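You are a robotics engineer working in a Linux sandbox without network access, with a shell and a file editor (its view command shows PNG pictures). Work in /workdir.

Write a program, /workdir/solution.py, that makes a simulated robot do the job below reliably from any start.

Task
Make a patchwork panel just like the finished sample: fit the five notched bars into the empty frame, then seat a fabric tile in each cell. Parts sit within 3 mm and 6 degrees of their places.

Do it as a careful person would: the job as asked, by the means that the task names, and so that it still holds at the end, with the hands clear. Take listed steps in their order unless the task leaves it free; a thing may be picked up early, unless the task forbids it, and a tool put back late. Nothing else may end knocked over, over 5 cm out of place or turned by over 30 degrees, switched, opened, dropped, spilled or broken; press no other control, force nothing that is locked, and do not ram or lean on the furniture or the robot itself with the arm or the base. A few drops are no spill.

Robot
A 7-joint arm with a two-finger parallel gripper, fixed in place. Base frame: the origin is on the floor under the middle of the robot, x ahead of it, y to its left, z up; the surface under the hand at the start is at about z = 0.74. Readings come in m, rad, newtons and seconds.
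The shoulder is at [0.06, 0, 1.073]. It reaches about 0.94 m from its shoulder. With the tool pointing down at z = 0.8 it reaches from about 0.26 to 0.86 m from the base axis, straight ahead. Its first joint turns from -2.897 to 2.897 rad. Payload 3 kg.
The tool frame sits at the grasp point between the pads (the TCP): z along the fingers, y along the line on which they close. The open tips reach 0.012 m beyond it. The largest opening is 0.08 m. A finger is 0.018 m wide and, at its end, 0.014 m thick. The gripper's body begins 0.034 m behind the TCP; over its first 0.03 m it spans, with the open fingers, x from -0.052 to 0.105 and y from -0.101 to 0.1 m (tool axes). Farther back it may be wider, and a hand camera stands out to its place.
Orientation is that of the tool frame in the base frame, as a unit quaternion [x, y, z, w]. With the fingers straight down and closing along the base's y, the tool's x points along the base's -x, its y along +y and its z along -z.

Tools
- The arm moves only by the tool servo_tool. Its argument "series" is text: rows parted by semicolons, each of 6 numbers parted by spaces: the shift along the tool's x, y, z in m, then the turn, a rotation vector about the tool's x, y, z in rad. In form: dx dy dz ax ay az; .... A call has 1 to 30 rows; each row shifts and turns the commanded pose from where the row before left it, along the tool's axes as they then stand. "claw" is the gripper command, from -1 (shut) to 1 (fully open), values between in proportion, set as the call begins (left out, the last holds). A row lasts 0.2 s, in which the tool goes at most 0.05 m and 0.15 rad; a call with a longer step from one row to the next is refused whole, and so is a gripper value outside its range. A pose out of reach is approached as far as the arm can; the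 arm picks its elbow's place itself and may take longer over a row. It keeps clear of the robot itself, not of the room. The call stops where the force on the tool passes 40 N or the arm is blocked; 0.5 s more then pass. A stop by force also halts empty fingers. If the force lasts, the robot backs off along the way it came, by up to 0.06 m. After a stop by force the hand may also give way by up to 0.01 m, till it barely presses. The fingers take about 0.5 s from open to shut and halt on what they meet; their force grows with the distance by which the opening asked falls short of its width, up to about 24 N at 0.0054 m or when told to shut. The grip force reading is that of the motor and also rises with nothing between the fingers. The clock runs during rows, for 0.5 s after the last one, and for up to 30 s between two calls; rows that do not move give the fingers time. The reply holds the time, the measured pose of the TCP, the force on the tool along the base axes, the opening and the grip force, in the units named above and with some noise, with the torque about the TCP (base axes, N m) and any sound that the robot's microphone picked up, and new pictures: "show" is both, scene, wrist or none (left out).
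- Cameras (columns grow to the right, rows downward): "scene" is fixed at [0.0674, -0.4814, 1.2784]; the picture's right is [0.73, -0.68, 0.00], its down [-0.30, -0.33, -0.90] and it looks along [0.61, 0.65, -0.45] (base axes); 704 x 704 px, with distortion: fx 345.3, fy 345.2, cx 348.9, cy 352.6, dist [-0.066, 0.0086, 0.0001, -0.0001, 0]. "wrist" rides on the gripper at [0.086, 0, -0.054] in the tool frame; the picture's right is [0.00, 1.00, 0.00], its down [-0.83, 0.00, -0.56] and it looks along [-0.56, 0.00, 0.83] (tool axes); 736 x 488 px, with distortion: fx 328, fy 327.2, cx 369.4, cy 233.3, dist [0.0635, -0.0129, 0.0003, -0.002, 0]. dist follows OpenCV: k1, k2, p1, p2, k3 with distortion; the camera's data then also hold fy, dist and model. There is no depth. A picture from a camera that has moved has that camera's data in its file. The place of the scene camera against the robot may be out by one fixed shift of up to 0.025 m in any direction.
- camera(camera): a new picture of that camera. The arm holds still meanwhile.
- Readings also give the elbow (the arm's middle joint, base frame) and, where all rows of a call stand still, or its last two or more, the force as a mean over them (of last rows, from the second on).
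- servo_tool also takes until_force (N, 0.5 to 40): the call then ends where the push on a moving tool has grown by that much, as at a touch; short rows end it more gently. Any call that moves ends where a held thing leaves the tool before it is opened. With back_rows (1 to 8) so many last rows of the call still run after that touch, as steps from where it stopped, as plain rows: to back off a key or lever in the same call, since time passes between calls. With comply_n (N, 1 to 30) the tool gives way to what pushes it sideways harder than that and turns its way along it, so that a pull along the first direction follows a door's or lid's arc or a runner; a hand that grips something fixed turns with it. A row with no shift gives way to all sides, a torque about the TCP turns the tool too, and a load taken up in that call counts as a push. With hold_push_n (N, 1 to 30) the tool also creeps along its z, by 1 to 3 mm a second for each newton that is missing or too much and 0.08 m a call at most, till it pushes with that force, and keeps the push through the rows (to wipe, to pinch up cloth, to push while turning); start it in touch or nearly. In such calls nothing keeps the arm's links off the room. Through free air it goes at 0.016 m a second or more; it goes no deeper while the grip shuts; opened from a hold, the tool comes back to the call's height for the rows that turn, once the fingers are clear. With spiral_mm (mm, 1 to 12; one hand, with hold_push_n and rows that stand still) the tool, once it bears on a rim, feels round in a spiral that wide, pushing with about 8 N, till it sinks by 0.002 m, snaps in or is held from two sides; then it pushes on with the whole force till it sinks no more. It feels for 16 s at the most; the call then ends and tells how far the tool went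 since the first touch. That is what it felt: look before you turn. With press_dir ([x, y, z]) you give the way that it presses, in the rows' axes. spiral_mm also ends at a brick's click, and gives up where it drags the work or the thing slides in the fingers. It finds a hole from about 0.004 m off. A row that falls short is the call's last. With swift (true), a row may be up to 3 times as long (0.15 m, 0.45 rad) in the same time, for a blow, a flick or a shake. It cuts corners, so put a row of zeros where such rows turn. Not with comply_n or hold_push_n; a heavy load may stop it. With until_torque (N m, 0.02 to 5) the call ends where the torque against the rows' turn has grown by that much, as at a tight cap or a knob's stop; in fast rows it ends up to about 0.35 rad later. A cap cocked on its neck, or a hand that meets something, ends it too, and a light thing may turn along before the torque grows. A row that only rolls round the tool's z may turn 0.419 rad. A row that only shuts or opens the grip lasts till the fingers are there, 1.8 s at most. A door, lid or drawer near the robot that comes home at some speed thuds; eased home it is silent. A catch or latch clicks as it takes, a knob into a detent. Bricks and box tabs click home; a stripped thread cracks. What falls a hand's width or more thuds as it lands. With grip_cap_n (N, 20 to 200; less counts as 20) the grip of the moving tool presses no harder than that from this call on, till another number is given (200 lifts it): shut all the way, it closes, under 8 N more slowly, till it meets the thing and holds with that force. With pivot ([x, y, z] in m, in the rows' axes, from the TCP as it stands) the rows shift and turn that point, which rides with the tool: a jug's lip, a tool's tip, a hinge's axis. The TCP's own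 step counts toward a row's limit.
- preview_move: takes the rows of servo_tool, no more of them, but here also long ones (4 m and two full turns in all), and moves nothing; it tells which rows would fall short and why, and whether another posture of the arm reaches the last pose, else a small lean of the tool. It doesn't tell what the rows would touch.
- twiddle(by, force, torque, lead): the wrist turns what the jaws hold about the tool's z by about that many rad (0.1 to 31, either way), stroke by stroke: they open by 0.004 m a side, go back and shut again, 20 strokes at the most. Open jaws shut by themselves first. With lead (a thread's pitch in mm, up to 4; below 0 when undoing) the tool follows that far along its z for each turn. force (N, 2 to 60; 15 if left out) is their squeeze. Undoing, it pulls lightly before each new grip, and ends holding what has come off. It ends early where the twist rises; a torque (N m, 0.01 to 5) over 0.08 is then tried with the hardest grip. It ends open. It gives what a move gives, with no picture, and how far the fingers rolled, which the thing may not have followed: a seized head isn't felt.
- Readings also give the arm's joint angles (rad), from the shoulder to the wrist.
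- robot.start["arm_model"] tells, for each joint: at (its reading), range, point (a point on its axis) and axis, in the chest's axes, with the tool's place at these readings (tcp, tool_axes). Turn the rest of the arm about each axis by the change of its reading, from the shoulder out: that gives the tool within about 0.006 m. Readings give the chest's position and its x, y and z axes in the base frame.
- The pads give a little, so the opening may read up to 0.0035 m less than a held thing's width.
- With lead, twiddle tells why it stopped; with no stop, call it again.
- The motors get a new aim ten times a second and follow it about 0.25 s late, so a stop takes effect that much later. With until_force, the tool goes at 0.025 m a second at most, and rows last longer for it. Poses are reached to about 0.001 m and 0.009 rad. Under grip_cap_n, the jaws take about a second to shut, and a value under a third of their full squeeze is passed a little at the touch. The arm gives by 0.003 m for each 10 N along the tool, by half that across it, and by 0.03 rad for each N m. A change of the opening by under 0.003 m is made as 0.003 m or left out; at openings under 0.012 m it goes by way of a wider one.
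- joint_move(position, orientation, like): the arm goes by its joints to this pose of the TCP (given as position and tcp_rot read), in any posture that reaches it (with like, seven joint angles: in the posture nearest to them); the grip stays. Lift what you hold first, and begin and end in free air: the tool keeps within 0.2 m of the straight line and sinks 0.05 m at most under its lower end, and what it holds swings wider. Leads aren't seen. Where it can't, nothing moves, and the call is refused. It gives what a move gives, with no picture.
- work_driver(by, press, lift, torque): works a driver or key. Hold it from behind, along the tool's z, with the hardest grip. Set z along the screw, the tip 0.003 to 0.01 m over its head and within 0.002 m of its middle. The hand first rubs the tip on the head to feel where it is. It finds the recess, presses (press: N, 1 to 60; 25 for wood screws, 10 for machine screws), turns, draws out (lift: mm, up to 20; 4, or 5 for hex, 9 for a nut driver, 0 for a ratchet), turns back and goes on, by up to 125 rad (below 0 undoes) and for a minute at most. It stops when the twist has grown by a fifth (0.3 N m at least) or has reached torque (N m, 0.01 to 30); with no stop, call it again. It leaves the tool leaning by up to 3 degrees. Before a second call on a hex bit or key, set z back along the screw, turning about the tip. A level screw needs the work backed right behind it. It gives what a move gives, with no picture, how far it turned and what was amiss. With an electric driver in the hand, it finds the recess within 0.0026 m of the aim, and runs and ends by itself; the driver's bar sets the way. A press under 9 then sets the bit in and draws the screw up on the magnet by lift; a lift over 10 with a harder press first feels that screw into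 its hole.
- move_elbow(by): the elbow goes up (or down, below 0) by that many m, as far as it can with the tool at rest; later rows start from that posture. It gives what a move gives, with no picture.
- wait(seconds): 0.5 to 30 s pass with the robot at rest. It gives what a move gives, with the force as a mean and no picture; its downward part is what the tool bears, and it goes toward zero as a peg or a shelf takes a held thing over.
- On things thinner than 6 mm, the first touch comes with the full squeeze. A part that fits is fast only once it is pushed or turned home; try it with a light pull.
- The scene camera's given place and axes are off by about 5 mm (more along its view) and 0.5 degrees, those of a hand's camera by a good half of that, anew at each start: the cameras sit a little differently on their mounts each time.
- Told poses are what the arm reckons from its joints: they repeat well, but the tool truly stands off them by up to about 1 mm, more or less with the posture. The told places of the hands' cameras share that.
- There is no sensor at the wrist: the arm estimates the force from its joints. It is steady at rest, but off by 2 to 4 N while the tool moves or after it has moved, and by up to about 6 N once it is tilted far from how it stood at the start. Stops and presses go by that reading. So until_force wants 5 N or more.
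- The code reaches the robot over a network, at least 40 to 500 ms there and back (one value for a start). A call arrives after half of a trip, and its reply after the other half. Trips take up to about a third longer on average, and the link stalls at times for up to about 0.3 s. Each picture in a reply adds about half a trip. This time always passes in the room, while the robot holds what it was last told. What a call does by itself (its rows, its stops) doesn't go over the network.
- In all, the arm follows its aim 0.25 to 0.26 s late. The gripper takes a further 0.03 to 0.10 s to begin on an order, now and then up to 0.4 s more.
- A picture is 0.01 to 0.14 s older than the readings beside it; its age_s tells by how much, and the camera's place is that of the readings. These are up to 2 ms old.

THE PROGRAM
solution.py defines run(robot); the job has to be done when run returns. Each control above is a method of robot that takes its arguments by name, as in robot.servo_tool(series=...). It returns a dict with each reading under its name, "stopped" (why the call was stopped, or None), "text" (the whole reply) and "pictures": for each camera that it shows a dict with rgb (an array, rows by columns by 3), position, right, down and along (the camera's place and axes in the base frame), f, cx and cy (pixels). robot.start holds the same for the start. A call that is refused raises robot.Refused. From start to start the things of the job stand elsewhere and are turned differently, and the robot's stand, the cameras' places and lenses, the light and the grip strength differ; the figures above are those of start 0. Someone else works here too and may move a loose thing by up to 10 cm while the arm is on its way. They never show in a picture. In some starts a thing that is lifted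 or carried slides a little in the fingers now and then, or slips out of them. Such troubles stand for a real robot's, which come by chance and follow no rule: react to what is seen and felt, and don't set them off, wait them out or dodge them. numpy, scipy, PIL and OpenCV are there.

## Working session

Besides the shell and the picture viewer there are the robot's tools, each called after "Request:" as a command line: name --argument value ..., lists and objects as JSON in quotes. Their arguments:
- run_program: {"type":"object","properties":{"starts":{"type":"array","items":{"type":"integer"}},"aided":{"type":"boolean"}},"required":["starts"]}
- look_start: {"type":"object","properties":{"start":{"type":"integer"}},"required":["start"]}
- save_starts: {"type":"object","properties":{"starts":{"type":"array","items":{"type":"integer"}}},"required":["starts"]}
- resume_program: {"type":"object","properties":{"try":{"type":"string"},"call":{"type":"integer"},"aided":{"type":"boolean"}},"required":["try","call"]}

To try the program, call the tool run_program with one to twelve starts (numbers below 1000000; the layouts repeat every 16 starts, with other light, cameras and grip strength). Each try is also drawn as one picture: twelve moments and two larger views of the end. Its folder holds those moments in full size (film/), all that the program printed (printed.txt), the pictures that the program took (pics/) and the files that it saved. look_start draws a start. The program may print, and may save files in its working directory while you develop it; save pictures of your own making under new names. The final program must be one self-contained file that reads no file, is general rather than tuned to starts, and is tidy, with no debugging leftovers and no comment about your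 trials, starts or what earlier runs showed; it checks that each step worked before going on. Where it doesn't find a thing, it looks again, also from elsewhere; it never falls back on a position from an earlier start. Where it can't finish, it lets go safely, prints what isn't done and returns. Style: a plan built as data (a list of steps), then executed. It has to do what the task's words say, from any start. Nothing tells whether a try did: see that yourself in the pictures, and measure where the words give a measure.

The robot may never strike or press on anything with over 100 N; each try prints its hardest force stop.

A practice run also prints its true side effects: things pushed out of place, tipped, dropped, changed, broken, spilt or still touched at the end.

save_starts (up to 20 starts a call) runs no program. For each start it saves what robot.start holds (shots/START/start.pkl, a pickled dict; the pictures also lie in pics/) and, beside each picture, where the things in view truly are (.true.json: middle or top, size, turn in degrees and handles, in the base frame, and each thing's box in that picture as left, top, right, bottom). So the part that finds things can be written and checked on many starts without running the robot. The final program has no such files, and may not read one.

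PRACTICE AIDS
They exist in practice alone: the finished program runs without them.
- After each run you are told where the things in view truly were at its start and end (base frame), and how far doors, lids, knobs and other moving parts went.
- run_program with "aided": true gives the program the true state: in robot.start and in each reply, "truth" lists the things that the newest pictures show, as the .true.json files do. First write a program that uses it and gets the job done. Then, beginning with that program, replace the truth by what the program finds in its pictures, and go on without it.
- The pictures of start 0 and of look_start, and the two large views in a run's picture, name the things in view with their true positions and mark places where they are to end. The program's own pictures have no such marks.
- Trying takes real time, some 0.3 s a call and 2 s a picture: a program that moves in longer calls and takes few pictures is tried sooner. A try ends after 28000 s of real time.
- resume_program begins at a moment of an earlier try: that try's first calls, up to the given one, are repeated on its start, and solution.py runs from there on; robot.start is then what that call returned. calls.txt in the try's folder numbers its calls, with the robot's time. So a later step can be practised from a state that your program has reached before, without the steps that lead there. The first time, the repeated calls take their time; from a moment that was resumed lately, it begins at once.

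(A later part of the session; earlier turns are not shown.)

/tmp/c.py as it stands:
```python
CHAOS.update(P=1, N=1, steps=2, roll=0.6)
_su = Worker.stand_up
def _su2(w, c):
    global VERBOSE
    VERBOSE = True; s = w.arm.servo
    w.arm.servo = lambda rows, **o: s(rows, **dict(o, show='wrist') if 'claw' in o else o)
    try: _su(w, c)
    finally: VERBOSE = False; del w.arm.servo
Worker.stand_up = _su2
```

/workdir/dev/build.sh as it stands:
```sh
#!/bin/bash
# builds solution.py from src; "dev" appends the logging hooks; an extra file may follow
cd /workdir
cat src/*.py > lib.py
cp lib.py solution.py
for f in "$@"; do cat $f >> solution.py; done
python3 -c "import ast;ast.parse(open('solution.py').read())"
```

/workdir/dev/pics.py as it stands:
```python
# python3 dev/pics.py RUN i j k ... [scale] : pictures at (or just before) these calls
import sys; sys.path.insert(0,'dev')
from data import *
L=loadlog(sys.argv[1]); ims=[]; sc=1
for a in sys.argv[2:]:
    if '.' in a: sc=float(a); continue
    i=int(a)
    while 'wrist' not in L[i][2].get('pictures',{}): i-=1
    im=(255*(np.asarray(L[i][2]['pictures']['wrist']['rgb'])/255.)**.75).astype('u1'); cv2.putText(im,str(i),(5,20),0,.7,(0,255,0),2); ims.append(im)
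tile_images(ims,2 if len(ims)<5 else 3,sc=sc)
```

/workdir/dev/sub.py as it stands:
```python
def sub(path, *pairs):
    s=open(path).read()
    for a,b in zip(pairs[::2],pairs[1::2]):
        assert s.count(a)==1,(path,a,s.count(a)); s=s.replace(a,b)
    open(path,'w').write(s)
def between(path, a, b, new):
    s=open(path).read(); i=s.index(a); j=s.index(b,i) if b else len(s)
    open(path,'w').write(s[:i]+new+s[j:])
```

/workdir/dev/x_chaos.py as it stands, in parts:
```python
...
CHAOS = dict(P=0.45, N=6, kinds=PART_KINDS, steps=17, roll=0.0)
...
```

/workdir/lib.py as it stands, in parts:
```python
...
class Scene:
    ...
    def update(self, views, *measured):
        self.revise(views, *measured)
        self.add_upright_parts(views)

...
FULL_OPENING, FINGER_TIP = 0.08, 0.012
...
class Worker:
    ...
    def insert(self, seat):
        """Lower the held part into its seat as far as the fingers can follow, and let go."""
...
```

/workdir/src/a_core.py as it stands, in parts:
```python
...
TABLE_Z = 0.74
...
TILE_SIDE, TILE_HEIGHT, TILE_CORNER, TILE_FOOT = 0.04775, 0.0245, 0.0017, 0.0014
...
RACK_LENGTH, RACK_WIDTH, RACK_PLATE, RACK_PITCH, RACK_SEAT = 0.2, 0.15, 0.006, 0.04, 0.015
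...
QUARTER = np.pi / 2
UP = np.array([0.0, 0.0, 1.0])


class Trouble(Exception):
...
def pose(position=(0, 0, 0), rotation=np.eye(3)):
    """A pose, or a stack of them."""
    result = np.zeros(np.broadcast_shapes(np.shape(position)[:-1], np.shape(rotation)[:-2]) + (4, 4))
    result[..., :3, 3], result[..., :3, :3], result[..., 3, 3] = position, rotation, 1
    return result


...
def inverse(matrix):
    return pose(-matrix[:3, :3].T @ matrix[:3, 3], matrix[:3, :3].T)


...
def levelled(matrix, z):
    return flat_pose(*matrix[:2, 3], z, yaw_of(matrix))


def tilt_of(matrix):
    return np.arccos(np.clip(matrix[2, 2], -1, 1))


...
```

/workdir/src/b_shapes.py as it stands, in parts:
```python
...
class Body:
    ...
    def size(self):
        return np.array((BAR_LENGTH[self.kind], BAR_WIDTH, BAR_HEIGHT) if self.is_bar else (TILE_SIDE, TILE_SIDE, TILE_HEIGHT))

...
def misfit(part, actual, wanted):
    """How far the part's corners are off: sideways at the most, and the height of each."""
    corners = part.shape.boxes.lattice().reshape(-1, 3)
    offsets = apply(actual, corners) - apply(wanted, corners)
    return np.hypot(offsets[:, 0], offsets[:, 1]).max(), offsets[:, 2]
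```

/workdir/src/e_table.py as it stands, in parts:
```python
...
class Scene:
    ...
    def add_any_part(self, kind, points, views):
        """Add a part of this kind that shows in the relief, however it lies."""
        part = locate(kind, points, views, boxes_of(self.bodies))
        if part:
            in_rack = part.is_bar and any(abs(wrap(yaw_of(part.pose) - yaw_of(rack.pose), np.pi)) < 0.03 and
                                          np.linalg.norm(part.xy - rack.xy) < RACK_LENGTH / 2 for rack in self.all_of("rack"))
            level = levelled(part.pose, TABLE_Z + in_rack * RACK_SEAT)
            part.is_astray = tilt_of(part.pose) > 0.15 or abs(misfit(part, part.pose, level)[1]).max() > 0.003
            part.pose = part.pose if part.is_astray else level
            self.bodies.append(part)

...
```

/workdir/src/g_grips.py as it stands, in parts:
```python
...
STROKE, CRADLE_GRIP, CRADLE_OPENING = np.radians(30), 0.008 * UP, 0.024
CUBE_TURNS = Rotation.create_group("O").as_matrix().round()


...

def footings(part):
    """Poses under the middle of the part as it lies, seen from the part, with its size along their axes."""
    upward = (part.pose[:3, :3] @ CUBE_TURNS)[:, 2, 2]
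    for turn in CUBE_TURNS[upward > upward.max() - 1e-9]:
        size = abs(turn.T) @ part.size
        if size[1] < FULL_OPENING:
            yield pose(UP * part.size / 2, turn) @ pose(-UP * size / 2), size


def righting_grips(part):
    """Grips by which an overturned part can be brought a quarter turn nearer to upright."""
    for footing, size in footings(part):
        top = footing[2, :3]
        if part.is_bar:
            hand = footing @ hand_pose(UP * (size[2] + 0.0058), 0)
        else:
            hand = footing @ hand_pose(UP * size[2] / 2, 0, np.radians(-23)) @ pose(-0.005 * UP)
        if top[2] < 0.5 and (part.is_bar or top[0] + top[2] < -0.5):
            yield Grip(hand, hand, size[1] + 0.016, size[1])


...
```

```bash
cd /workdir && for s in 29; do tail -n +12 runs/024_start$s/trace.txt | grep -v -E 'sight|let_go|take_stock' | cut -c1-150 | head -90; done
```

```text
  44  forget long(0.680 0.146 0.835 -51)
  44   search
  54    add_any_part long
  54    add_any_part -> long(0.684 0.154 0.762 -46 tilt90) astray True
  54 fit long
  54  move_aside long(0.684 0.154 0.762 -46 tilt90)
  54   pick long(0.684 0.154 0.762 -46 tilt90) grip([-2. 10.  7.] o30 ypr[180.  -0.  90.])
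  65    measure_held -> 0.84 w13.0 [-0.4 -1.7 0.1 | 0 -3 0]
  65   park
  69     STOP stopped in row 10: touch [-1.1, 0.6, 1.3] 0.013
  70     STOP stopped in row 1: touch [-1.2, 0.6, 1.1] 0.013
  70    lower -> 1.8
  73    forget long(0.440 -0.065 0.744 -46 tilt90)
  73     search
  85      add_any_part long
  85      add_any_part -> long(0.440 -0.065 0.745 -46 tilt96) astray True
  85  pick long(0.739 0.322 0.755 -85) grip([ 0.  0. 15.] o24 ypr[180.   0.   0.])
  95   measure_held -> 0.89 w7.4 [-0.6 -0.2 0.0 | 0 -1 -2]
  95  insert
 101   lower -> -0.2
 104  press long(0.619 0.001 0.750 -18)
 107   STOP stopped in row 13: touch [0.5, 0.6, 1.0] 0.0
 108 fit long
 108  move_aside long(0.440 -0.065 0.745 -46 tilt96)
 108   pick long(0.440 -0.065 0.745 -46 tilt96) grip([-0. 11.  7.] o30 ypr[-180.   -0.   93.])
 117    measure_held -> 0.92 w13.0 [-0.1 -0.9 0.1 | 0 2 -5]
 117   park
 121     STOP stopped in row 9: touch [0.8, -0.3, 0.0] 0.013
 122     STOP stopped in row 1: touch [0.7, -0.4, 0.5] 0.013
 122    lower -> 1.8
 125    forget long(0.440 -0.065 0.744 -46 tilt90)
 125     search
 136      add_any_part long
 136      add_any_part -> long(0.440 -0.065 0.745 -46 tilt95) astray True
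 136  move_aside long(0.440 -0.065 0.745 -46 tilt95)
 136   pick long(0.440 -0.065 0.745 -46 tilt95) grip([-0. 11.  6.] o30 ypr[-180.    0.   93.])
 148    measure_held -> 0.96 w13.0 [-0.3 -0.3 0.0 | 0 3 1]
 148   park
 152    lower -> 1.7
 155    forget long(0.440 -0.065 0.744 -46 tilt90)
 155     search
 165      add_any_part long
 165      add_any_part -> long(0.439 -0.064 0.744 -47 tilt95) astray True
 165  move_aside long(0.439 -0.064 0.744 -47 tilt95)
 165   pick long(0.439 -0.064 0.744 -47 tilt95) grip([ 0. 11.  7.] o30 ypr[  0.   0. -92.])
 175    measure_held -> 0.93 w13.0 [0.4 0.2 -0.2 | -0 1 4]
 175   park
 179     STOP stopped in row 9: touch [0.7, -0.5, 0.5] 0.013
 180     STOP stopped in row 1: touch [0.7, -0.6, 1.0] 0.013
 180    lower -> 1.7
 183    forget long(0.440 -0.065 0.744 -46 tilt90)
 183     search
 193      add_any_part long
 193      add_any_part -> long(0.439 -0.065 0.743 -47 tilt82) astray True
 193  move_aside long(0.439 -0.065 0.743 -47 tilt82)
 193   pick long(0.439 -0.065 0.743 -47 tilt82) grip([-0. 12.  8.] o30 ypr[180.   0.  86.])
 204    measure_held -> 0.91 w13.0 [0.6 0.3 0.2 | 0 1 -1]
 204   park
 208     STOP stopped in row 9: touch [0.6, 0.6, 0.7] 0.013
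 209    lower -> 1.6
 212    forget long(0.440 -0.065 0.744 -47 tilt90)
 212     search
 226      add_any_part long
 226      add_any_part -> long(0.440 -0.064 0.744 -47 tilt90) astray True
 226  move_aside short(0.580 0.308 0.755 -85)
 226   pick short(0.580 0.308 0.755 -85) grip([ 1. -0. 14.] o24 ypr[180.   0.   0.])
 236    measure_held -> 0.99 w7.0 [-0.0 -0.1 -0.4 | 0 22 -3]
 236   park
 240     STOP stopped in row 9: touch [1.2, 0.2, 0.3] 0.007
 241    lower -> 1.5
 244  pick long(0.440 -0.064 0.744 -47 tilt90) grip([ 0. 10.  7.] o30 ypr[  0.   0. -90.])
 254   measure_held -> 0.99 w13.0 [0.2 -1.1 -0.1 | 0 0 0]
 254  stand_up
 258    STOP stopped in row 5: touch [-0.9, 0.3, -0.9] 0.013
 259    STOP stopped in row 2: touch [-1.1, -0.2, -0.6] 0.013
 259   lower -> 4.1
 260   set_opening -> 23.8
 262   set_opening -> 7.5
 263    set_opening -> 24.5
 265   forget long(0.573 0.308 0.763 95 tilt90)
 265    search
 275     add_any_part long
 275     add_any_part -> long(0.580 0.309 0.755 -85) astray False
 275  pick long(0.580 0.309 0.755 -85) grip([ 0.  0. 15.] o24 ypr[180.   0.   0.])
 285   measure_held -> 0.83 w7.4 [0.1 -0.1 -0.8 | 0 5 -3]
 285  insert
 295   lower -> -0.2
 298  press long(0.637 0.055 0.750 -18)
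 301   STOP stopped in row 13: touch [0.3, -0.4, 2.4] 0.0
 302 inspect
```

```bash
cd /workdir && python3 - <<'E'
import sys; sys.path.insert(0,'/workdir/dev')
from sub import *
s=open('src/g_grips.py').read(); i=s.index('def footings('); j=s.index('def righting_grips(')
f=s[i:j]; s=s[:i]+s[j:]; s=s.replace('CUBE_TURNS = Rotation.create_group("O").as_matrix().round()\n','')
open('src/g_grips.py','w').write(s)
f=f.replace('''        if size[1] < FULL_OPENING:
            yield pose(UP * part.size / 2, turn) @ pose(-UP * size / 2), size''','''        if size[1] <= TILE_SIDE:
            yield part.middle @ pose(rotation=turn) @ pose(-UP * size / 2), size''')
open('src/b_shapes.py','a').write(f)
sub('src/a_core.py','UP = np.array([0.0, 0.0, 1.0])\n','UP = np.array([0.0, 0.0, 1.0])\nCUBE_TURNS = Rotation.create_group("O").as_matrix().round()\n')
between('src/e_table.py','            level = levelled(part.pose, TABLE_Z + in_rack','            self.bodies.append(part)','''            footing = next(footings(part))[0]
            level = levelled(part.pose @ footing, TABLE_Z + in_rack * RACK_SEAT) @ inverse(footing)
            is_level = tilt_of(part.pose @ footing) < 0.2 and abs(misfit(part, part.pose, level)[1]).max() < 0.003
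            part.pose, part.is_astray = level if is_level else part.pose, not is_level or footing[2, 2] < 0.5
''')
E
python3 dev/pics.py 024_start29 254 260 262 263 0.7
```

```text
(no output)
```

View /tmp/a.png

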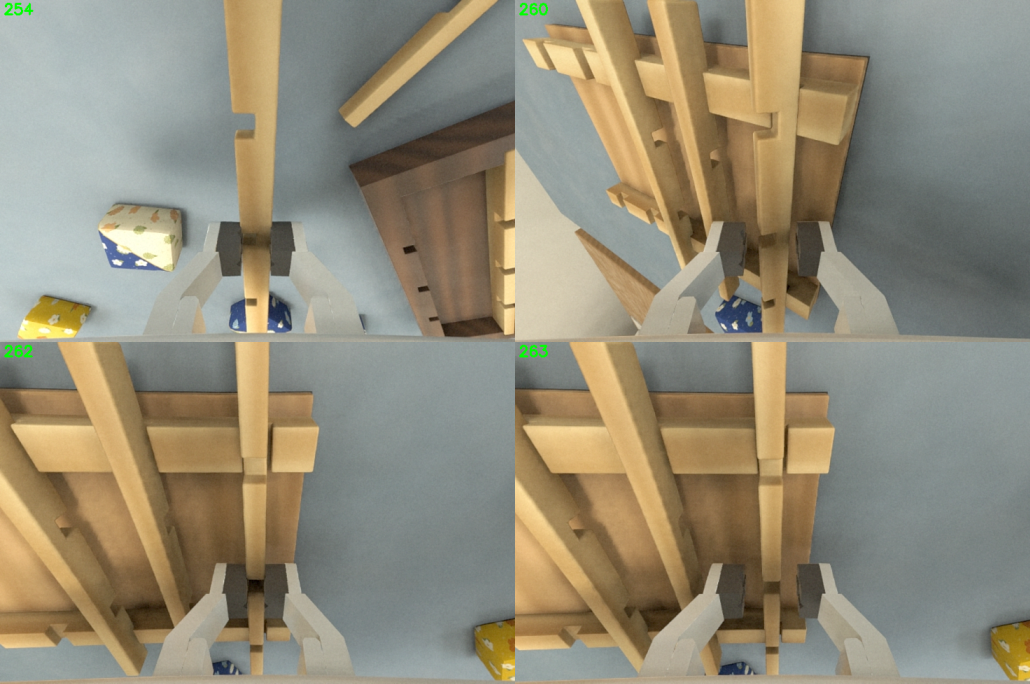

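```bash
cd /workdir
echo "CHAOS.update(P=0.4, N=9)" > /tmp/c.py; dev/build.sh dev/hook.py dev/x_chaos.py /tmp/c.py; cp -r src bak/src_025
cat > dev/sum.sh <<'E'
#!/bin/bash
# dev/sum.sh RUNNUMBER [n]: troubles of each try
for d in /workdir/runs/$1_*; do echo "== $(basename $d) $(grep -c ' fit ' $d/trace.txt) fits, chaos $(grep -c CHAOS $d/trace.txt), astray $(grep -c 'astray True' $d/trace.txt), tumble $(grep -c ' tumble' $d/trace.txt), stand $(grep -c ' stand_up' $d/trace.txt), survey $(grep -c ' survey' $d/trace.txt), $(tail -1 $d/trace.txt)"; grep -E '!! ' $d/trace.txt | grep -v -E 'Traceback|chaos' | sed 's/; the commanded.*//; s/the arm was stopped: //; s/ tile in row /-/; s/, column /,/' | cut -c1-120 | head -${2:-6}; done
E
```

```text
(no output)
```

Request:
run_program --starts '[18,19,28,30]'

```text
start 18: the program ran to its end; ended at 1488 s after 713 calls; force stops 0; side effects: none; picture: runs/025_start18/film.png
truly, at the start (base frame, m): empty panel frame middle [0.71, 0.17, 0.752], turned -90.0 degrees; long lattice bar middle [0.608, 0.325, 0.747], turned 4.0 degrees; long lattice bar middle [0.566, 0.602, 0.747], turned -7.0 degrees; short lattice bar middle [0.723, 0.445, 0.762], turned -95.0 degrees; short lattice bar middle [0.684, 0.448, 0.762], turned -95.0 degrees; short lattice bar middle [0.644, 0.452, 0.762], turned -95.0 degrees; red fabric tile middle [0.648, -0.033, 0.752], turned -145.0 degrees; two-colour fabric tile middle [0.758, -0.135, 0.752], turned -109.0 degrees; two-colour fabric tile middle [0.611, -0.149, 0.752], turned -84.0 degrees; red fabric tile middle [0.871, -0.119, 0.752], turned -82.0 degrees; yellow fabric tile middle [0.542, 0.416, 0.752], turned 65.0 degrees; blue fabric tile middle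 [0.438, 0.056, 0.752], turned -168.0 degrees; blue fabric tile middle [0.545, 0.094, 0.752], turned -6.0 degrees; yellow fabric tile middle [0.589, -0.248, 0.752], turned 101.0 degrees; red fabric tile middle [0.778, -0.269, 0.752], turned 56.0 degrees; two-colour fabric tile middle [0.511, -0.074, 0.752], turned -91.0 degrees
truly, at the end (base frame, m):

start 19: the program ran to its end; ended at 777 s after 393 calls; force stops 9, the hardest at 40 N; side effects: none; picture: runs/025_start19/film.png
truly, at the start (base frame, m): empty panel frame middle [0.663, 0.109, 0.752], turned 0.0 degrees; long lattice bar middle [0.725, 0.366, 0.762], turned -85.0 degrees; long lattice bar middle [0.768, 0.379, 0.747], turned 104.0 degrees; short lattice bar middle [0.645, 0.36, 0.762], turned -85.0 degrees; short lattice bar middle [0.605, 0.357, 0.762], turned -85.0 degrees; short lattice bar middle [0.566, 0.354, 0.762], turned -85.0 degrees; red fabric tile middle [0.668, -0.099, 0.752], turned 33.0 degrees; two-colour fabric tile middle [0.469, -0.072, 0.752], turned 47.0 degrees; two-colour fabric tile middle [0.721, -0.179, 0.752], turned 161.0 degrees; red fabric tile middle [0.836, -0.221, 0.752], turned -159.0 degrees; yellow fabric tile middle [0.476, 0.196, 0.752], turned -105.0 degrees; blue fabric tile middle [0.799, -0.377, 0.752], turned 4.0 degrees; blue fabric tile middle [0.52, 0.526, 0.752], turned -24.0 degrees; yellow fabric tile middle [0.737, -0.29, 0.752], turned 174.0 degrees; red fabric tile middle [0.445, -0.247, 0.752], turned 70.0 degrees; two-colour fabric tile middle [0.555, -0.059, 0.752], turned -134.0 degrees
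truly, at the end (base frame, m): empty panel frame middle [0.663, 0.109, 0.752], turned 0.0 degrees; long lattice bar middle [0.663, 0.08, 0.757], turned 0.0 degrees; long lattice bar middle [0.663, 0.138, 0.757], turned 180.0 degrees; short lattice bar middle [0.72, 0.108, 0.757], turned -90.0 degrees; short lattice bar middle [0.663, 0.109, 0.757], turned -90.0 degrees; short lattice bar middle [0.606, 0.109, 0.757], turned -90.0 degrees; red fabric tile middle [0.668, -0.099, 0.752], turned 33.0 degrees; two-colour fabric tile middle [0.472, -0.005, 0.764], turned -60.0 degrees; two-colour fabric tile middle [0.721, -0.179, 0.752], turned 161.0 degrees; red fabric tile middle [0.836, -0.221, 0.752], turned -159.0 degrees; yellow fabric tile middle [0.476, 0.196, 0.752], turned -105.0 degrees; blue fabric tile middle [0.799, -0.377, 0.752], turned 4.0 degrees; blue fabric tile middle [0.52, 0.526, 0.752], turned -24.0 degrees; yellow fabric tile middle [0.737, -0.29, 0.752], turned 174.0 degrees; red fabric tile middle [0.577, 0.053, 0.762], turned 90.0 degrees; two-colour fabric tile middle [0.554, -0.059, 0.752], turned -134.0 degrees

start 28: the program ran to its end; ended at 1697 s after 907 calls; force stops 0; side effects: none; picture: runs/025_start28/film.png
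truly, at the start (base frame, m): empty panel frame middle [0.477, 0.027, 0.752], turned 57.0 degrees; long lattice bar middle [0.765, 0.326, 0.762], turned -84.0 degrees; long lattice bar middle [0.725, 0.322, 0.762], turned -84.0 degrees; short lattice bar middle [0.686, 0.317, 0.762], turned -84.0 degrees; short lattice bar middle [0.646, 0.313, 0.762], turned -84.0 degrees; short lattice bar middle [0.606, 0.309, 0.762], turned -84.0 degrees; red fabric tile middle [0.685, -0.016, 0.752], turned 153.0 degrees; two-colour fabric tile middle [0.671, -0.352, 0.752], turned 85.0 degrees; two-colour fabric tile middle [0.484, -0.183, 0.752], turned 61.0 degrees; red fabric tile middle [0.763, -0.437, 0.752], turned 151.0 degrees; yellow fabric tile middle [0.469, 0.28, 0.752], turned 77.0 degrees; blue fabric tile middle [0.377, -0.205, 0.752], turned 122.0 degrees; blue fabric tile middle [0.57, 0.471, 0.752], turned -86.0 degrees; yellow fabric tile middle [0.864, -0.26, 0.752], turned -128.0 degrees; red fabric tile middle [0.776, -0.137, 0.752], turned 6.0 degrees; two-colour fabric tile middle [0.472, -0.335, 0.752], turned 48.0 degrees
truly, at the end (base frame, m):

start 30: the program ran to its end; ended at 1790 s after 910 calls; force stops 0; side effects: none; picture: runs/025_start30/film.png
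truly, at the start (base frame, m): empty panel frame middle [0.724, -0.064, 0.752], turned -90.0 degrees; long lattice bar middle [0.723, 0.239, 0.762], turned -86.0 degrees; long lattice bar middle [0.684, 0.236, 0.762], turned -86.0 degrees; short lattice bar middle [0.644, 0.233, 0.762], turned -86.0 degrees; short lattice bar middle [0.604, 0.23, 0.762], turned -86.0 degrees; short lattice bar middle [0.564, 0.227, 0.762], turned -86.0 degrees; red fabric tile middle [0.678, -0.302, 0.752], turned 26.0 degrees; two-colour fabric tile middle [0.819, -0.346, 0.752], turned -100.0 degrees; two-colour fabric tile middle [0.669, -0.454, 0.752], turned -90.0 degrees; red fabric tile middle [0.402, -0.191, 0.752], turned -174.0 degrees; yellow fabric tile middle [0.614, 0.371, 0.752], turned -26.0 degrees; blue fabric tile middle [0.57, -0.367, 0.752], turned -172.0 degrees; blue fabric tile middle [0.908, 0.106, 0.752], turned 92.0 degrees; yellow fabric tile middle [0.572, -0.499, 0.752], turned -170.0 degrees; red fabric tile middle [0.504, -0.156, 0.752], turned -110.0 degrees; two-colour fabric tile middle [0.487, -0.251, 0.752], turned 72.0 degrees
truly, at the end (base frame, m):
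```

```bash
cd /workdir && dev/sum.sh 025 12
```

```text
== 025_start18 22 fits, chaos 5, astray 5, tumble 0, stand 0, survey 1,  713 END clock 1487.8 cpu 184
 713 !! The panel is finished.
== 025_start19 14 fits, chaos 5, astray 5, tumble 0, stand 0, survey 1,  393 END clock 777.2 cpu 102
 206 !! red-3,1: stopped in row 2: the held thing left the tool
 383 !! two-colour-1,3: stopped in row 21: the force on the tool passed its limit at 40 N (the readings are from after t
 385 !! two-colour-1,3: stopped in row 5: the force on the tool passed its limit at 40 N (the readings are from after th
 386 !! two-colour-1,3: stopped in row 1: the force on the tool passed its limit at 40 N (the readings are from after th
 387 !! two-colour-1,3: stopped in row 1: the force on the tool passed its limit at 40 N (the readings are from after th
 388 !! two-colour-1,3: stopped in row 1: the force on the tool passed its limit at 40 N (the readings are from after th
 389 !! two-colour-1,3: stopped in row 1: the force on the tool passed its limit at 40 N (the readings are from after th
 389 !! Stopped: gave up on two-colour-1,3. Not done: two-colour tile in row 1, column 3, two-colour tile in row 3, colu
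== 025_start28 24 fits, chaos 6, astray 9, tumble 4, stand 0, survey 1,  907 END clock 1697.2 cpu 208
 750 !! yellow-2,4: the part is not where it was
 907 !! The panel is finished.
== 025_start30 28 fits, chaos 9, astray 9, tumble 0, stand 0, survey 1,  910 END clock 1789.8 cpu 267
 397 !! red-3,1: the part is not where it was
 875 !! yellow-2,4: stopped in row 18: the held thing left the tool
 877 !! yellow-2,4: the part has slipped out
 910 !! The panel is finished.
```

```bash
cd /workdir; ls; ls runs | tail -8; wc -l src/*.py; cat dev/build.sh; cat dev/hook.py; cat dev/x_chaos.py; cat /tmp/c.py
```

```text
bak
crop.py
dev
lib.py
pics
runs
shots
solution.py
src
start0
summ.py
022_start31
023_start29
023_start31
024_start29
025_start18
025_start19
025_start28
025_start30
  168 src/a_core.py
  208 src/b_shapes.py
   99 src/c_view.py
  147 src/d_fit.py
  131 src/e_find.py
   86 src/e_stray.py
  147 src/e_table.py
  152 src/f_arm.py
  116 src/g_grips.py
  464 src/h_work.py
   58 src/i_plan.py
 1776 total
#!/bin/bash
# builds solution.py from src; "dev" appends the logging hooks; an extra file may follow
cd /workdir
cat src/*.py > lib.py
cp lib.py solution.py
for f in "$@"; do cat $f >> solution.py; done
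python3 -c "import ast;ast.parse(open('solution.py').read())"


# ---- development logging (not part of the final program)
import pickle as _pickle, traceback as _tb, time as _time
_run = run
_lines = []
_depth = [0]
def _show(m):
    return '[%.1f %.1f %.1f | %.0f %.0f %.0f]' % tuple(pose_twist(m) * 1000)
def _short(a):
    if isinstance(a, Body): return '%s(%.3f %.3f %.3f %.0f%s)' % (a.kind, *a.pose[:3, 3], np.degrees(yaw_of(a.pose)), ' tilt%.0f' % np.degrees(tilt_of(a.pose)) if tilt_of(a.pose) > .05 else '')
    if isinstance(a, Grip): return 'grip(%s o%.0f ypr%s)' % (np.round(a.before[:3, 3] * 1000), a.opening * 1000, np.round(Rotation.from_matrix((a.before @ DOWN)[:3, :3]).as_euler('ZYX', degrees=True)))
    if isinstance(a, (str, bool, np.bool_)): return str(a)
    if isinstance(a, float): return '%.2f' % a
    return ''
def note(*a):
    _lines.append('%4d %s%s' % (len(LOG) - 1 if isinstance(LOG, list) else LOG.i, ' ' * _depth[0], ' '.join(map(str, a))))
    if ECHO: _print(_lines[-1])
ECHO = False
_print = print
def print(*a):
    note('!!', *a)
def _wrap(owner, name, after=None, before=True):
    f = owner[name] if isinstance(owner, dict) else getattr(owner, name, None)
    if f is None: return
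    def g(*a, **k):
        if before: note(name, *filter(None, map(_short, a)))
        _depth[0] += 1
        try: r = f(*a, **k)
        finally: _depth[0] -= 1
        if after:
            t = after(r, *a)
            if t: note(name, '->', t)
        return r
    if isinstance(owner, dict): owner[name] = g
    else: setattr(owner, name, g)
for _n in ('fit', 'move_aside', 'make_room', 'pick', 'park', 'insert', 'let_go', 'recover', 'take_stock', 'survey', 'explore', 'inspect', 'search', 'tumble', 'stand_up', 'withdraw'): _wrap(Worker, _n)
_wrap(Scene, 'forget'); _wrap(Scene, 'add_any_part', lambda r, s, *a: _short(s.bodies[-1]) + ' astray %s' % s.bodies[-1].is_astray)
_shares = []
_wrap(globals(), 'refine_pose', lambda r, *a: _shares.append((r, a[0])), False)
_wrap(Worker, 'sight', lambda r, w, *a: '%.2f %.2f %s hand %s F%s' % (_shares[-2][0], _shares[-1][0], _show(inverse(r[1]) @ r[0]), _show(inverse(w._took) @ w.held.pose), w.arm.reply['force']), False)
def _took(r, w, *a):
    if getattr(w, '_part', None) is not w.held or w._call != w._picks: w._took, w._part, w._call = w.held.pose, w.held, w._picks; return '%.2f w%.1f %s' % (_shares[-1][0], w.arm.width * 1000, _show(inverse(w._nominal) @ w.held.pose))
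_wrap(Worker, 'measure_held', _took, False)
_pick = Worker.pick
def _pick2(w, part, grip):
    w._picks = getattr(w, '_picks', 0) + 1; w._nominal = inverse(grip.after)
    return _pick(w, part, grip)
Worker.pick = _pick2
_wrap(Worker, 'press'); _wrap(Arm, 'set_opening', lambda r, a, o: VERBOSE and '%.1f' % (a.width * 1000), False); VERBOSE = False
_wrap(Arm, 'lower', lambda r, a, z, f: '%.1f' % ((a.tool[2, 3] - z) * 1000), False)
_update = Scene.update
def _update2(s, views, *a):
    old = list(s.bodies); _update(s, views, *a)
    gone, new = [b for b in old if b not in s.bodies], [b for b in s.bodies if b not in old]
    if gone or new: note('update gone', *map(_short, gone), 'new', *map(_short, new))
Scene.update = _update2
class _Logged:
    def __init__(s, robot):
        s._r = robot; s.start = robot.start; s.Refused = robot.Refused; s.log = [("start", {}, robot.start)]
    def __getattr__(s, name):
        def call(**k):
            try: r = getattr(s._r, name)(**k)
            except s._r.Refused as e:
                s.log.append((name, k, {"refused": str(e)})); raise
            s.log.append((name, k, r))
            if r['stopped']: note('STOP', r['stopped'].replace('the force on the tool changed by as much as was asked', 'touch').split(';')[0][:80], r['force'], r['gripper_width'])
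            return r
        return call
def _pack(log):
    out = []
    for n, k, r in log:
        if r.get('pictures'):
            r = dict(r, pictures={c: dict(p, rgb=cv2.imencode('.png', np.asarray(p['rgb']), [cv2.IMWRITE_PNG_COMPRESSION, 1])[1].tobytes()) for c, p in r['pictures'].items()})
        out.append((n, k, r))
    return out
def run(robot):
    global LOG
    logged = _Logged(robot); LOG = logged.log; t0 = _time.process_time()
    try: _run(logged)
    except Exception: print(_tb.format_exc()[-600:]); _print(_tb.format_exc()[-100:])
    finally:
        note('END clock', LOG[-1][2].get('clock'), 'cpu %.0f' % (_time.process_time() - t0))
        open('trace.txt', 'w').write('\n'.join(_lines) + '\n'); _pickle.dump(_pack(logged.log), open("log.pkl", "wb"))

# test harness: lets carried parts fall at random points, to exercise the recovery
CHAOS = dict(P=0.45, N=6, kinds=PART_KINDS, steps=17, roll=0.0)
_follow = Arm.follow; _W = []
_init = Worker.__init__
def _init2(w, robot):
    _init(w, robot); _W.append(w); w._rng = np.random.default_rng(int(np.asarray(robot.start['pictures']['wrist']['rgb'], int).sum()) + CHAOS.get('seed', 0))
Worker.__init__ = _init2
def _follow2(arm, goals, pace=FAST, rest=0, **o):
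    w = _W[0]
    if w.holding() and len(goals) > 2 and not w.held.is_astray and w.held.kind in CHAOS['kinds'] and CHAOS['N'] > 0 and w._rng.random() < CHAOS['P']:
        CHAOS['N'] -= 1; n = int(len(goals) * w._rng.random() ** 0.6) + 1
        note('CHAOS', w.held.kind, n, len(goals)); _follow(arm, goals[:n], pace)
        if CHAOS['roll']: _follow(arm, [raised(arm.aim, .03) @ rolled(CHAOS['roll'])], pace)
        arm.servo([np.zeros(6)] * 2, claw=1); arm.servo([np.zeros(6)] * 2, claw=-1)
        if CHAOS['roll']: _follow(arm, [arm.aim @ rolled(-CHAOS['roll'])], pace)
        arm.reply = dict(arm.reply, stopped='chaos'); return False
    return _follow(arm, goals, pace, rest, **o)
Arm.follow = _follow2
_make_plan = make_plan
def execute(worker, plan):
    worker.stock.update(step.kind for step in plan); worker.take_stock()
    for step in plan[:CHAOS['steps']]: persist(worker, step.name, worker.fit, step.kind, step.seat)
    worker.inspect(); note('left', len(still_to_do(worker, plan)))
CHAOS.update(P=0.4, N=9)
```

```bash
cd /workdir; cat src/f_arm.py src/g_grips.py
```

```text
# ----------------------------------------------------------------------- arm

SHOULDER = np.array([0.06, 0.0, 1.073])
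ARM_SPAN, WRIST_LENGTH, WRIST_OFFSET = 0.7194, 0.207, 0.088
TURN_RANGE = np.radians([-105, 198])
DOWN = pose(rotation=np.diag([-1.0, 1.0, -1.0]))
# Paces: the longest shift and turn in one row.
FAST, STEADY, SLOW, TOUCH = (0.045, 0.14), (0.021, 0.07), (0.004, 0.02), (0.002, 0.02)
FULL_OPENING, FINGER_TIP = 0.08, 0.012
MARGIN, SPARE_REACH = 0.013, 0.003


def hand_pose(position, yaw, lean=0.0, roll=0.0):
    """Fingers down and the camera looking toward yaw; a lean tips the fingers to the camera's side."""
    angles = np.stack(np.broadcast_arrays(yaw, lean, roll), -1)
    return pose(position, Rotation.from_euler("ZYX", angles).as_matrix()) @ DOWN


def to_polar(tool):
    """Radius, bearing, height, turn against the bearing, lean and roll."""
    x, y = tool[:2, 3] - SHOULDER[:2]
    yaw, lean, roll = Rotation.from_matrix((tool @ DOWN)[:3, :3]).as_euler("ZYX")
    bearing, middle = np.arctan2(y, x), TURN_RANGE.mean()
    return np.array([np.hypot(x, y), bearing, tool[2, 3], wrap(yaw - bearing - middle) + middle, lean, roll])


def from_polar(polar):
    radius, bearing, z, turn, lean, roll = polar
    return hand_pose((SHOULDER[0] + radius * np.cos(bearing), radius * np.sin(bearing), z), bearing + turn, lean, roll)


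def raised(matrix, height):
    return pose((0, 0, height)) @ matrix


def spare_reach(tool):
    """How much farther the arm could stretch with the hand turned like this."""
    along = tool[..., :3, 2]
    wrist = tool[..., :3, 3] - WRIST_LENGTH * along - SHOULDER
    return ARM_SPAN - np.hypot((wrist * along).sum(-1), np.linalg.norm(np.cross(wrist, along), axis=-1) - WRIST_OFFSET)


def reachable(tool, spare=SPARE_REACH):
    """Within the arm's span and the wrist's turn, and with the fingers not bent far back toward the robot."""
    if spare_reach(tool) < spare:
        return False
    radius, bearing, _, turn, _, _ = to_polar(tool)
    outward = tool[:2, 2] @ (np.cos(bearing), np.sin(bearing))
    return radius > 0.2 and TURN_RANGE[0] < turn < TURN_RANGE[1] and outward > -0.55


def hand_boxes(opening):
    return Boxes.joined([finger_boxes(opening), HAND.grown(0.004)])


def clearance(tools, carried, obstacles):
    """The least gap between what rides on the tool and the obstacles or the table."""
    boxes = Boxes.joined([carried.moved(tool) for tool in tools])
    return min(boxes.lattice()[..., 2].min() - TABLE_Z, boxes.gaps(obstacles).min(initial=1))


class Arm:
    """Moves the tool through poses in the base frame and keeps the latest readings."""

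    def __init__(self, robot):
        self.robot, self.reply = robot, robot.start
        self.aim = self.tool
        self.opening = self.width

    @property
    def tool(self):
        return tool_pose(self.reply)

    @property
    def width(self):
        return self.reply["gripper_width"]

    def servo(self, rows, **options):
        series = "; ".join(" ".join(f"{number:.6f}" for number in row) for row in rows)
        self.reply = self.robot.servo_tool(series=series, **options)
        return self.reply["stopped"] or "out of reach" in self.reply["text"]

    def follow(self, goals, pace=FAST, rest=0, **options):
        """Go straight from pose to pose; returns False if the move was cut short."""
        poses = [self.aim]
        for goal in goals:
            start, step = poses[-1], pose_twist(inverse(poses[-1]) @ goal)
            count = int(np.ceil(max(np.linalg.norm(step[:3]) / pace[0], np.linalg.norm(step[3:]) / pace[1], 1e-9)))
            poses += [start @ twist_pose(step * (k + 1) / count) for k in range(count)]
        rows = [pose_twist(inverse(a) @ b) for a, b in zip(poses, poses[1:])] + [np.zeros(6)] * rest
        for first in range(0, len(rows), 30):
            if self.servo(rows[first:first + 30], **options):
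                self.aim = self.tool
                return False
        self.aim = poses[-1]
        return True

    def move(self, *goals, pace=FAST, **options):
        if not self.follow(goals, pace, **options):
            raise Trouble(f"the arm was stopped: {self.reply['stopped'] or 'out of reach'}")

    def settle(self, goal, shift=0.0007, turn=0.008):
        """Trim the aim until the measured pose is near the goal."""
        for _ in range(3):
            error = pose_twist(inverse(self.tool) @ goal)
            if np.linalg.norm(error[:3]) < shift and np.linalg.norm(error[3:]) < turn:
                break
            self.move(self.aim @ twist_pose(error), pace=STEADY, rest=1)

    def lower(self, z, force):
        """Feel down toward this height; a touch counts only if the tool gets no farther after it."""
        for _ in range(3):
            before = self.tool[2, 3]
            if self.follow([raised(self.aim, z - before)], TOUCH, until_force=force) or self.tool[2, 3] > before - 0.0015:
                break

    def set_opening(self, opening):
        self.opening = opening
        self.servo([np.zeros(6)] * 2, claw=2 * opening / FULL_OPENING - 1)

    def rise(self, carried, obstacles):
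        """Go straight up until what rides on the tool is clear of everything."""
        height = next((height for height in np.arange(0, 0.2, 0.005)
                       if clearance([raised(self.aim, height)], carried, obstacles) > MARGIN), 0)
        if height:
            self.move(raised(self.aim, height), pace=SLOW)

    def travel(self, goal, carried, obstacles, pace):
        """Rise, cross above everything in the way, and come down on the goal."""
        self.rise(carried, obstacles)
        margin = np.clip(clearance([goal], carried, obstacles) - 0.001, 0, MARGIN)
        start, end = to_polar(self.aim), to_polar(goal)
        for lift, radius in itertools.product((0, 0.02, 0.05, 0.1, 0.17, 0.24), (0.9, 0.74, 0.62)):
            corners = np.array([start, start, end, end])
            corners[:, 2] = max(start[2], end[2], min(start[2], end[2]) + lift)
            corners[1:3, 0] = np.minimum(corners[1:3, 0], radius)
            route = []
            for a, b in zip(corners, corners[1:]):
                change = abs(b - a)
                count = np.ceil(max(np.hypot(change[0], change[1] * max(a[0], b[0])) / 0.04,
                                    (abs((b - a)[1] + (b - a)[3]) + change[4] + change[5]) / 0.13))
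                route += [from_polar(polar) for polar in np.linspace(a, b, int(count), endpoint=False)]
            route.append(from_polar(corners[-1]))
            if min(map(spare_reach, route)) > 0.001 and clearance(route, carried, obstacles) > margin:
                self.move(*route, goal, pace=pace, rest=1)
                if abs(self.reply["joint angles"][2]) > 0.5:
                    self.reply = self.robot.move_elbow(by=0.3)
                    self.aim = self.tool
                return
        raise Trouble("no free way there")


# --------------------------------------------------------------------- grips

# A way to take a part: the tool's pose seen from the part before and after the jaws close
# (they may draw the part in and turn it), how far they open, and the width that they meet.
Grip = namedtuple("Grip", "before after opening width")
HOVER = 0.05
# Rolling a bar upright: the turn of one stroke, the TCP over the bar's axis, and how far the fingers open.
STROKE, CRADLE_GRIP, CRADLE_OPENING = np.radians(30), 0.008 * UP, 0.024


def release_opening(part):
    return part.size[1] + (0.01 if part.is_bar else 0.0055)


def turns(count):
    return [flat_pose(0, 0, 0, 2 * np.pi * k / count) for k in range(count)]


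def symmetries(kind):
    """The turns after which a part looks as before."""
    return turns(2 if kind in BAR_LENGTH else 1 if kind == "two-colour" else 4)


def fitting_grips(part):
    """Upright grips by which the part can go straight into the frame, the safest first."""
    places = {"long": [(0, 0, 0.015)], "short": [(-0.005, 0, 0.015)]}.get(part.kind, [(0, 0, 0.02), (0, 0, 0.0265)])
    for place, room in itertools.product(places, (0.016, 0.008)):
        hands = [turn @ hand_pose(place, 0) for turn in turns(2 if part.is_bar else 4)]
        yield [Grip(hand, hand, part.size[1] + room, part.size[1]) for hand in hands]


def righting_grips(part):
    """Grips by which an overturned part can be brought a quarter turn nearer to upright."""
    for footing, size in footings(part):
        top = footing[2, :3]
        if part.is_bar:
            hand = footing @ hand_pose(UP * (size[2] + 0.0058), 0)
        else:
            hand = footing @ hand_pose(UP * size[2] / 2, 0, np.radians(-23)) @ pose(-0.005 * UP)
        if top[2] < 0.5 and (part.is_bar or top[0] + top[2] < -0.5):
            yield Grip(hand, hand, size[1] + 0.016, size[1])


def cradles(rack, bar, grip, obstacles):
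    """Poses in the rack's slots for the axis of a bar that is to be rolled, each with the space that this takes."""
    in_hand = inverse(grip.after)
    hand = hand_pose(CRADLE_GRIP, np.pi * (in_hand[1, 2] < 0))
    load = Boxes.joined([hand_boxes(CRADLE_OPENING), bar.shape.boxes.moved(in_hand)])
    for slot, turn in itertools.product(range(-2, 3), turns(2)):
        cradle = rack.pose @ flat_pose(0, slot * RACK_PITCH, RAIL_TOP + 0.004) @ turn
        tools = [cradle @ rolled(angle) @ hand for angle in (0, STROKE)]
        if all(map(reachable, tools)) and clearance([raised(tool, 0.005) for tool in tools], load, obstacles) > 0.001:
            yield cradle, Boxes.joined([load.moved(tool) for tool in tools])


def free_grip(part, footing, size, options):
    """The grip with these options (each from -1 to 1), and how far its fingers reach down the part's sides."""
    limits = (size[0] / 2 - 0.011, 0.026, 0.6 * size[2], 0.009, 0.85, 0.9, 0.5)
    place, drag, lift, pinch, swing, lean, roll = options * limits
    opening = min(size[1] + 0.016 - pinch + 0.04 * abs(swing) + 2 * abs(drag), FULL_OPENING)
    tips = 0.0016 + lift + 0.009 * abs(np.sin(lean)) + (opening / 2 + 0.014) * abs(np.sin(roll))
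    height, stays_askew = (tips + size[2]) / 2, not part.is_bar
    shaft = pose(UP * ((height - tips) / np.cos(lean) / np.cos(roll) - FINGER_TIP))
    before = hand_pose((place - drag * np.sin(swing), drag * np.cos(swing), height), swing, lean, roll)
    after = hand_pose((place, 0, height), stays_askew * swing, lean, stays_askew * roll)
    bite = size[2] - tips - (size[1] / 2 + abs(drag)) * abs(np.sin(roll))
    return Grip(footing @ before @ shaft, footing @ after @ shaft, opening, size[1]), bite


def shortfall(part, grip, obstacles):
    """How much reach or room is lacking for the open fingers, and for the part to follow them as they close."""
    tool = part.pose @ grip.before
    if not reachable(tool):
        return 0.05
    margins = [finger_boxes(grip.opening).moved(grip.before).gaps(part.shape.boxes).min() - 0.002,
               clearance([tool, raised(tool, 0.025)], hand_boxes(grip.opening), obstacles) - 0.0015]
    shift = tool @ inverse(grip.after) - part.pose
    rest, *sweep = (part.shape.boxes.moved(part.pose + share * shift) for share in np.linspace(0, 1, 5))
    margins.append(Boxes.joined(sweep).gaps(obstacles).min(initial=1) - rest.gaps(obstacles).min(initial=0) + 0.0015)
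    return -np.minimum(margins, 0).sum()


def fetching_grip(part, obstacles):
    """The least awkward grip for a part that lies far off, askew or hemmed in, or None."""
    def cost(options, footing, size):
        grip, bite = free_grip(part, footing, size, options)
        when_level = HAND.moved(inverse(footing) @ grip.after).lattice()[..., 2].min()
        lack = -np.minimum([bite - 0.28 * size[2], spare_reach(part.pose @ grip.before) - SPARE_REACH, when_level - 0.006], 0).sum()
        lack = lack + 0.05 if lack else shortfall(part, grip, obstacles)
        return abs(options) @ (1, 0.7, 0.7, 0.3, 3, 0.8, 1.5) + 2000 * lack + 10 * (lack > 0)

    obstacles = obstacles.near(part.pose[:3, 3], 0.3)
    for seed, population in enumerate((6, 10, 10, 10, 10, 10)):
        found = []
        for footing in footings(part):
            best = differential_evolution(cost, [(-1, 1), (-1, 1), (0, 1), (0, 1), *[(-1, 1)] * 3], footing,
                                          popsize=population, maxiter=8 * population, seed=seed, polish=False)
            found.append((best.fun, free_grip(part, *footing, best.x)[0]))
        least, grip = min(found, key=lambda item: item[0])
        if least < 10:
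            return grip
    return None


def grounded(part, matrix):
    """The pose, raised or lowered until the part's lowest corner is at height 0."""
    return raised(matrix, -part.shape.boxes.moved(matrix).lattice()[..., 2].min())


def release_height(part, tool, obstacles):
    """How far above the tool's pose the fingers have room to open."""
    boxes = hand_boxes(release_opening(part))
    return next((height for height in np.arange(0, 0.03, 0.0005)
                 if clearance([raised(tool, height)], boxes, obstacles) > 0.0008), 0.03)
```

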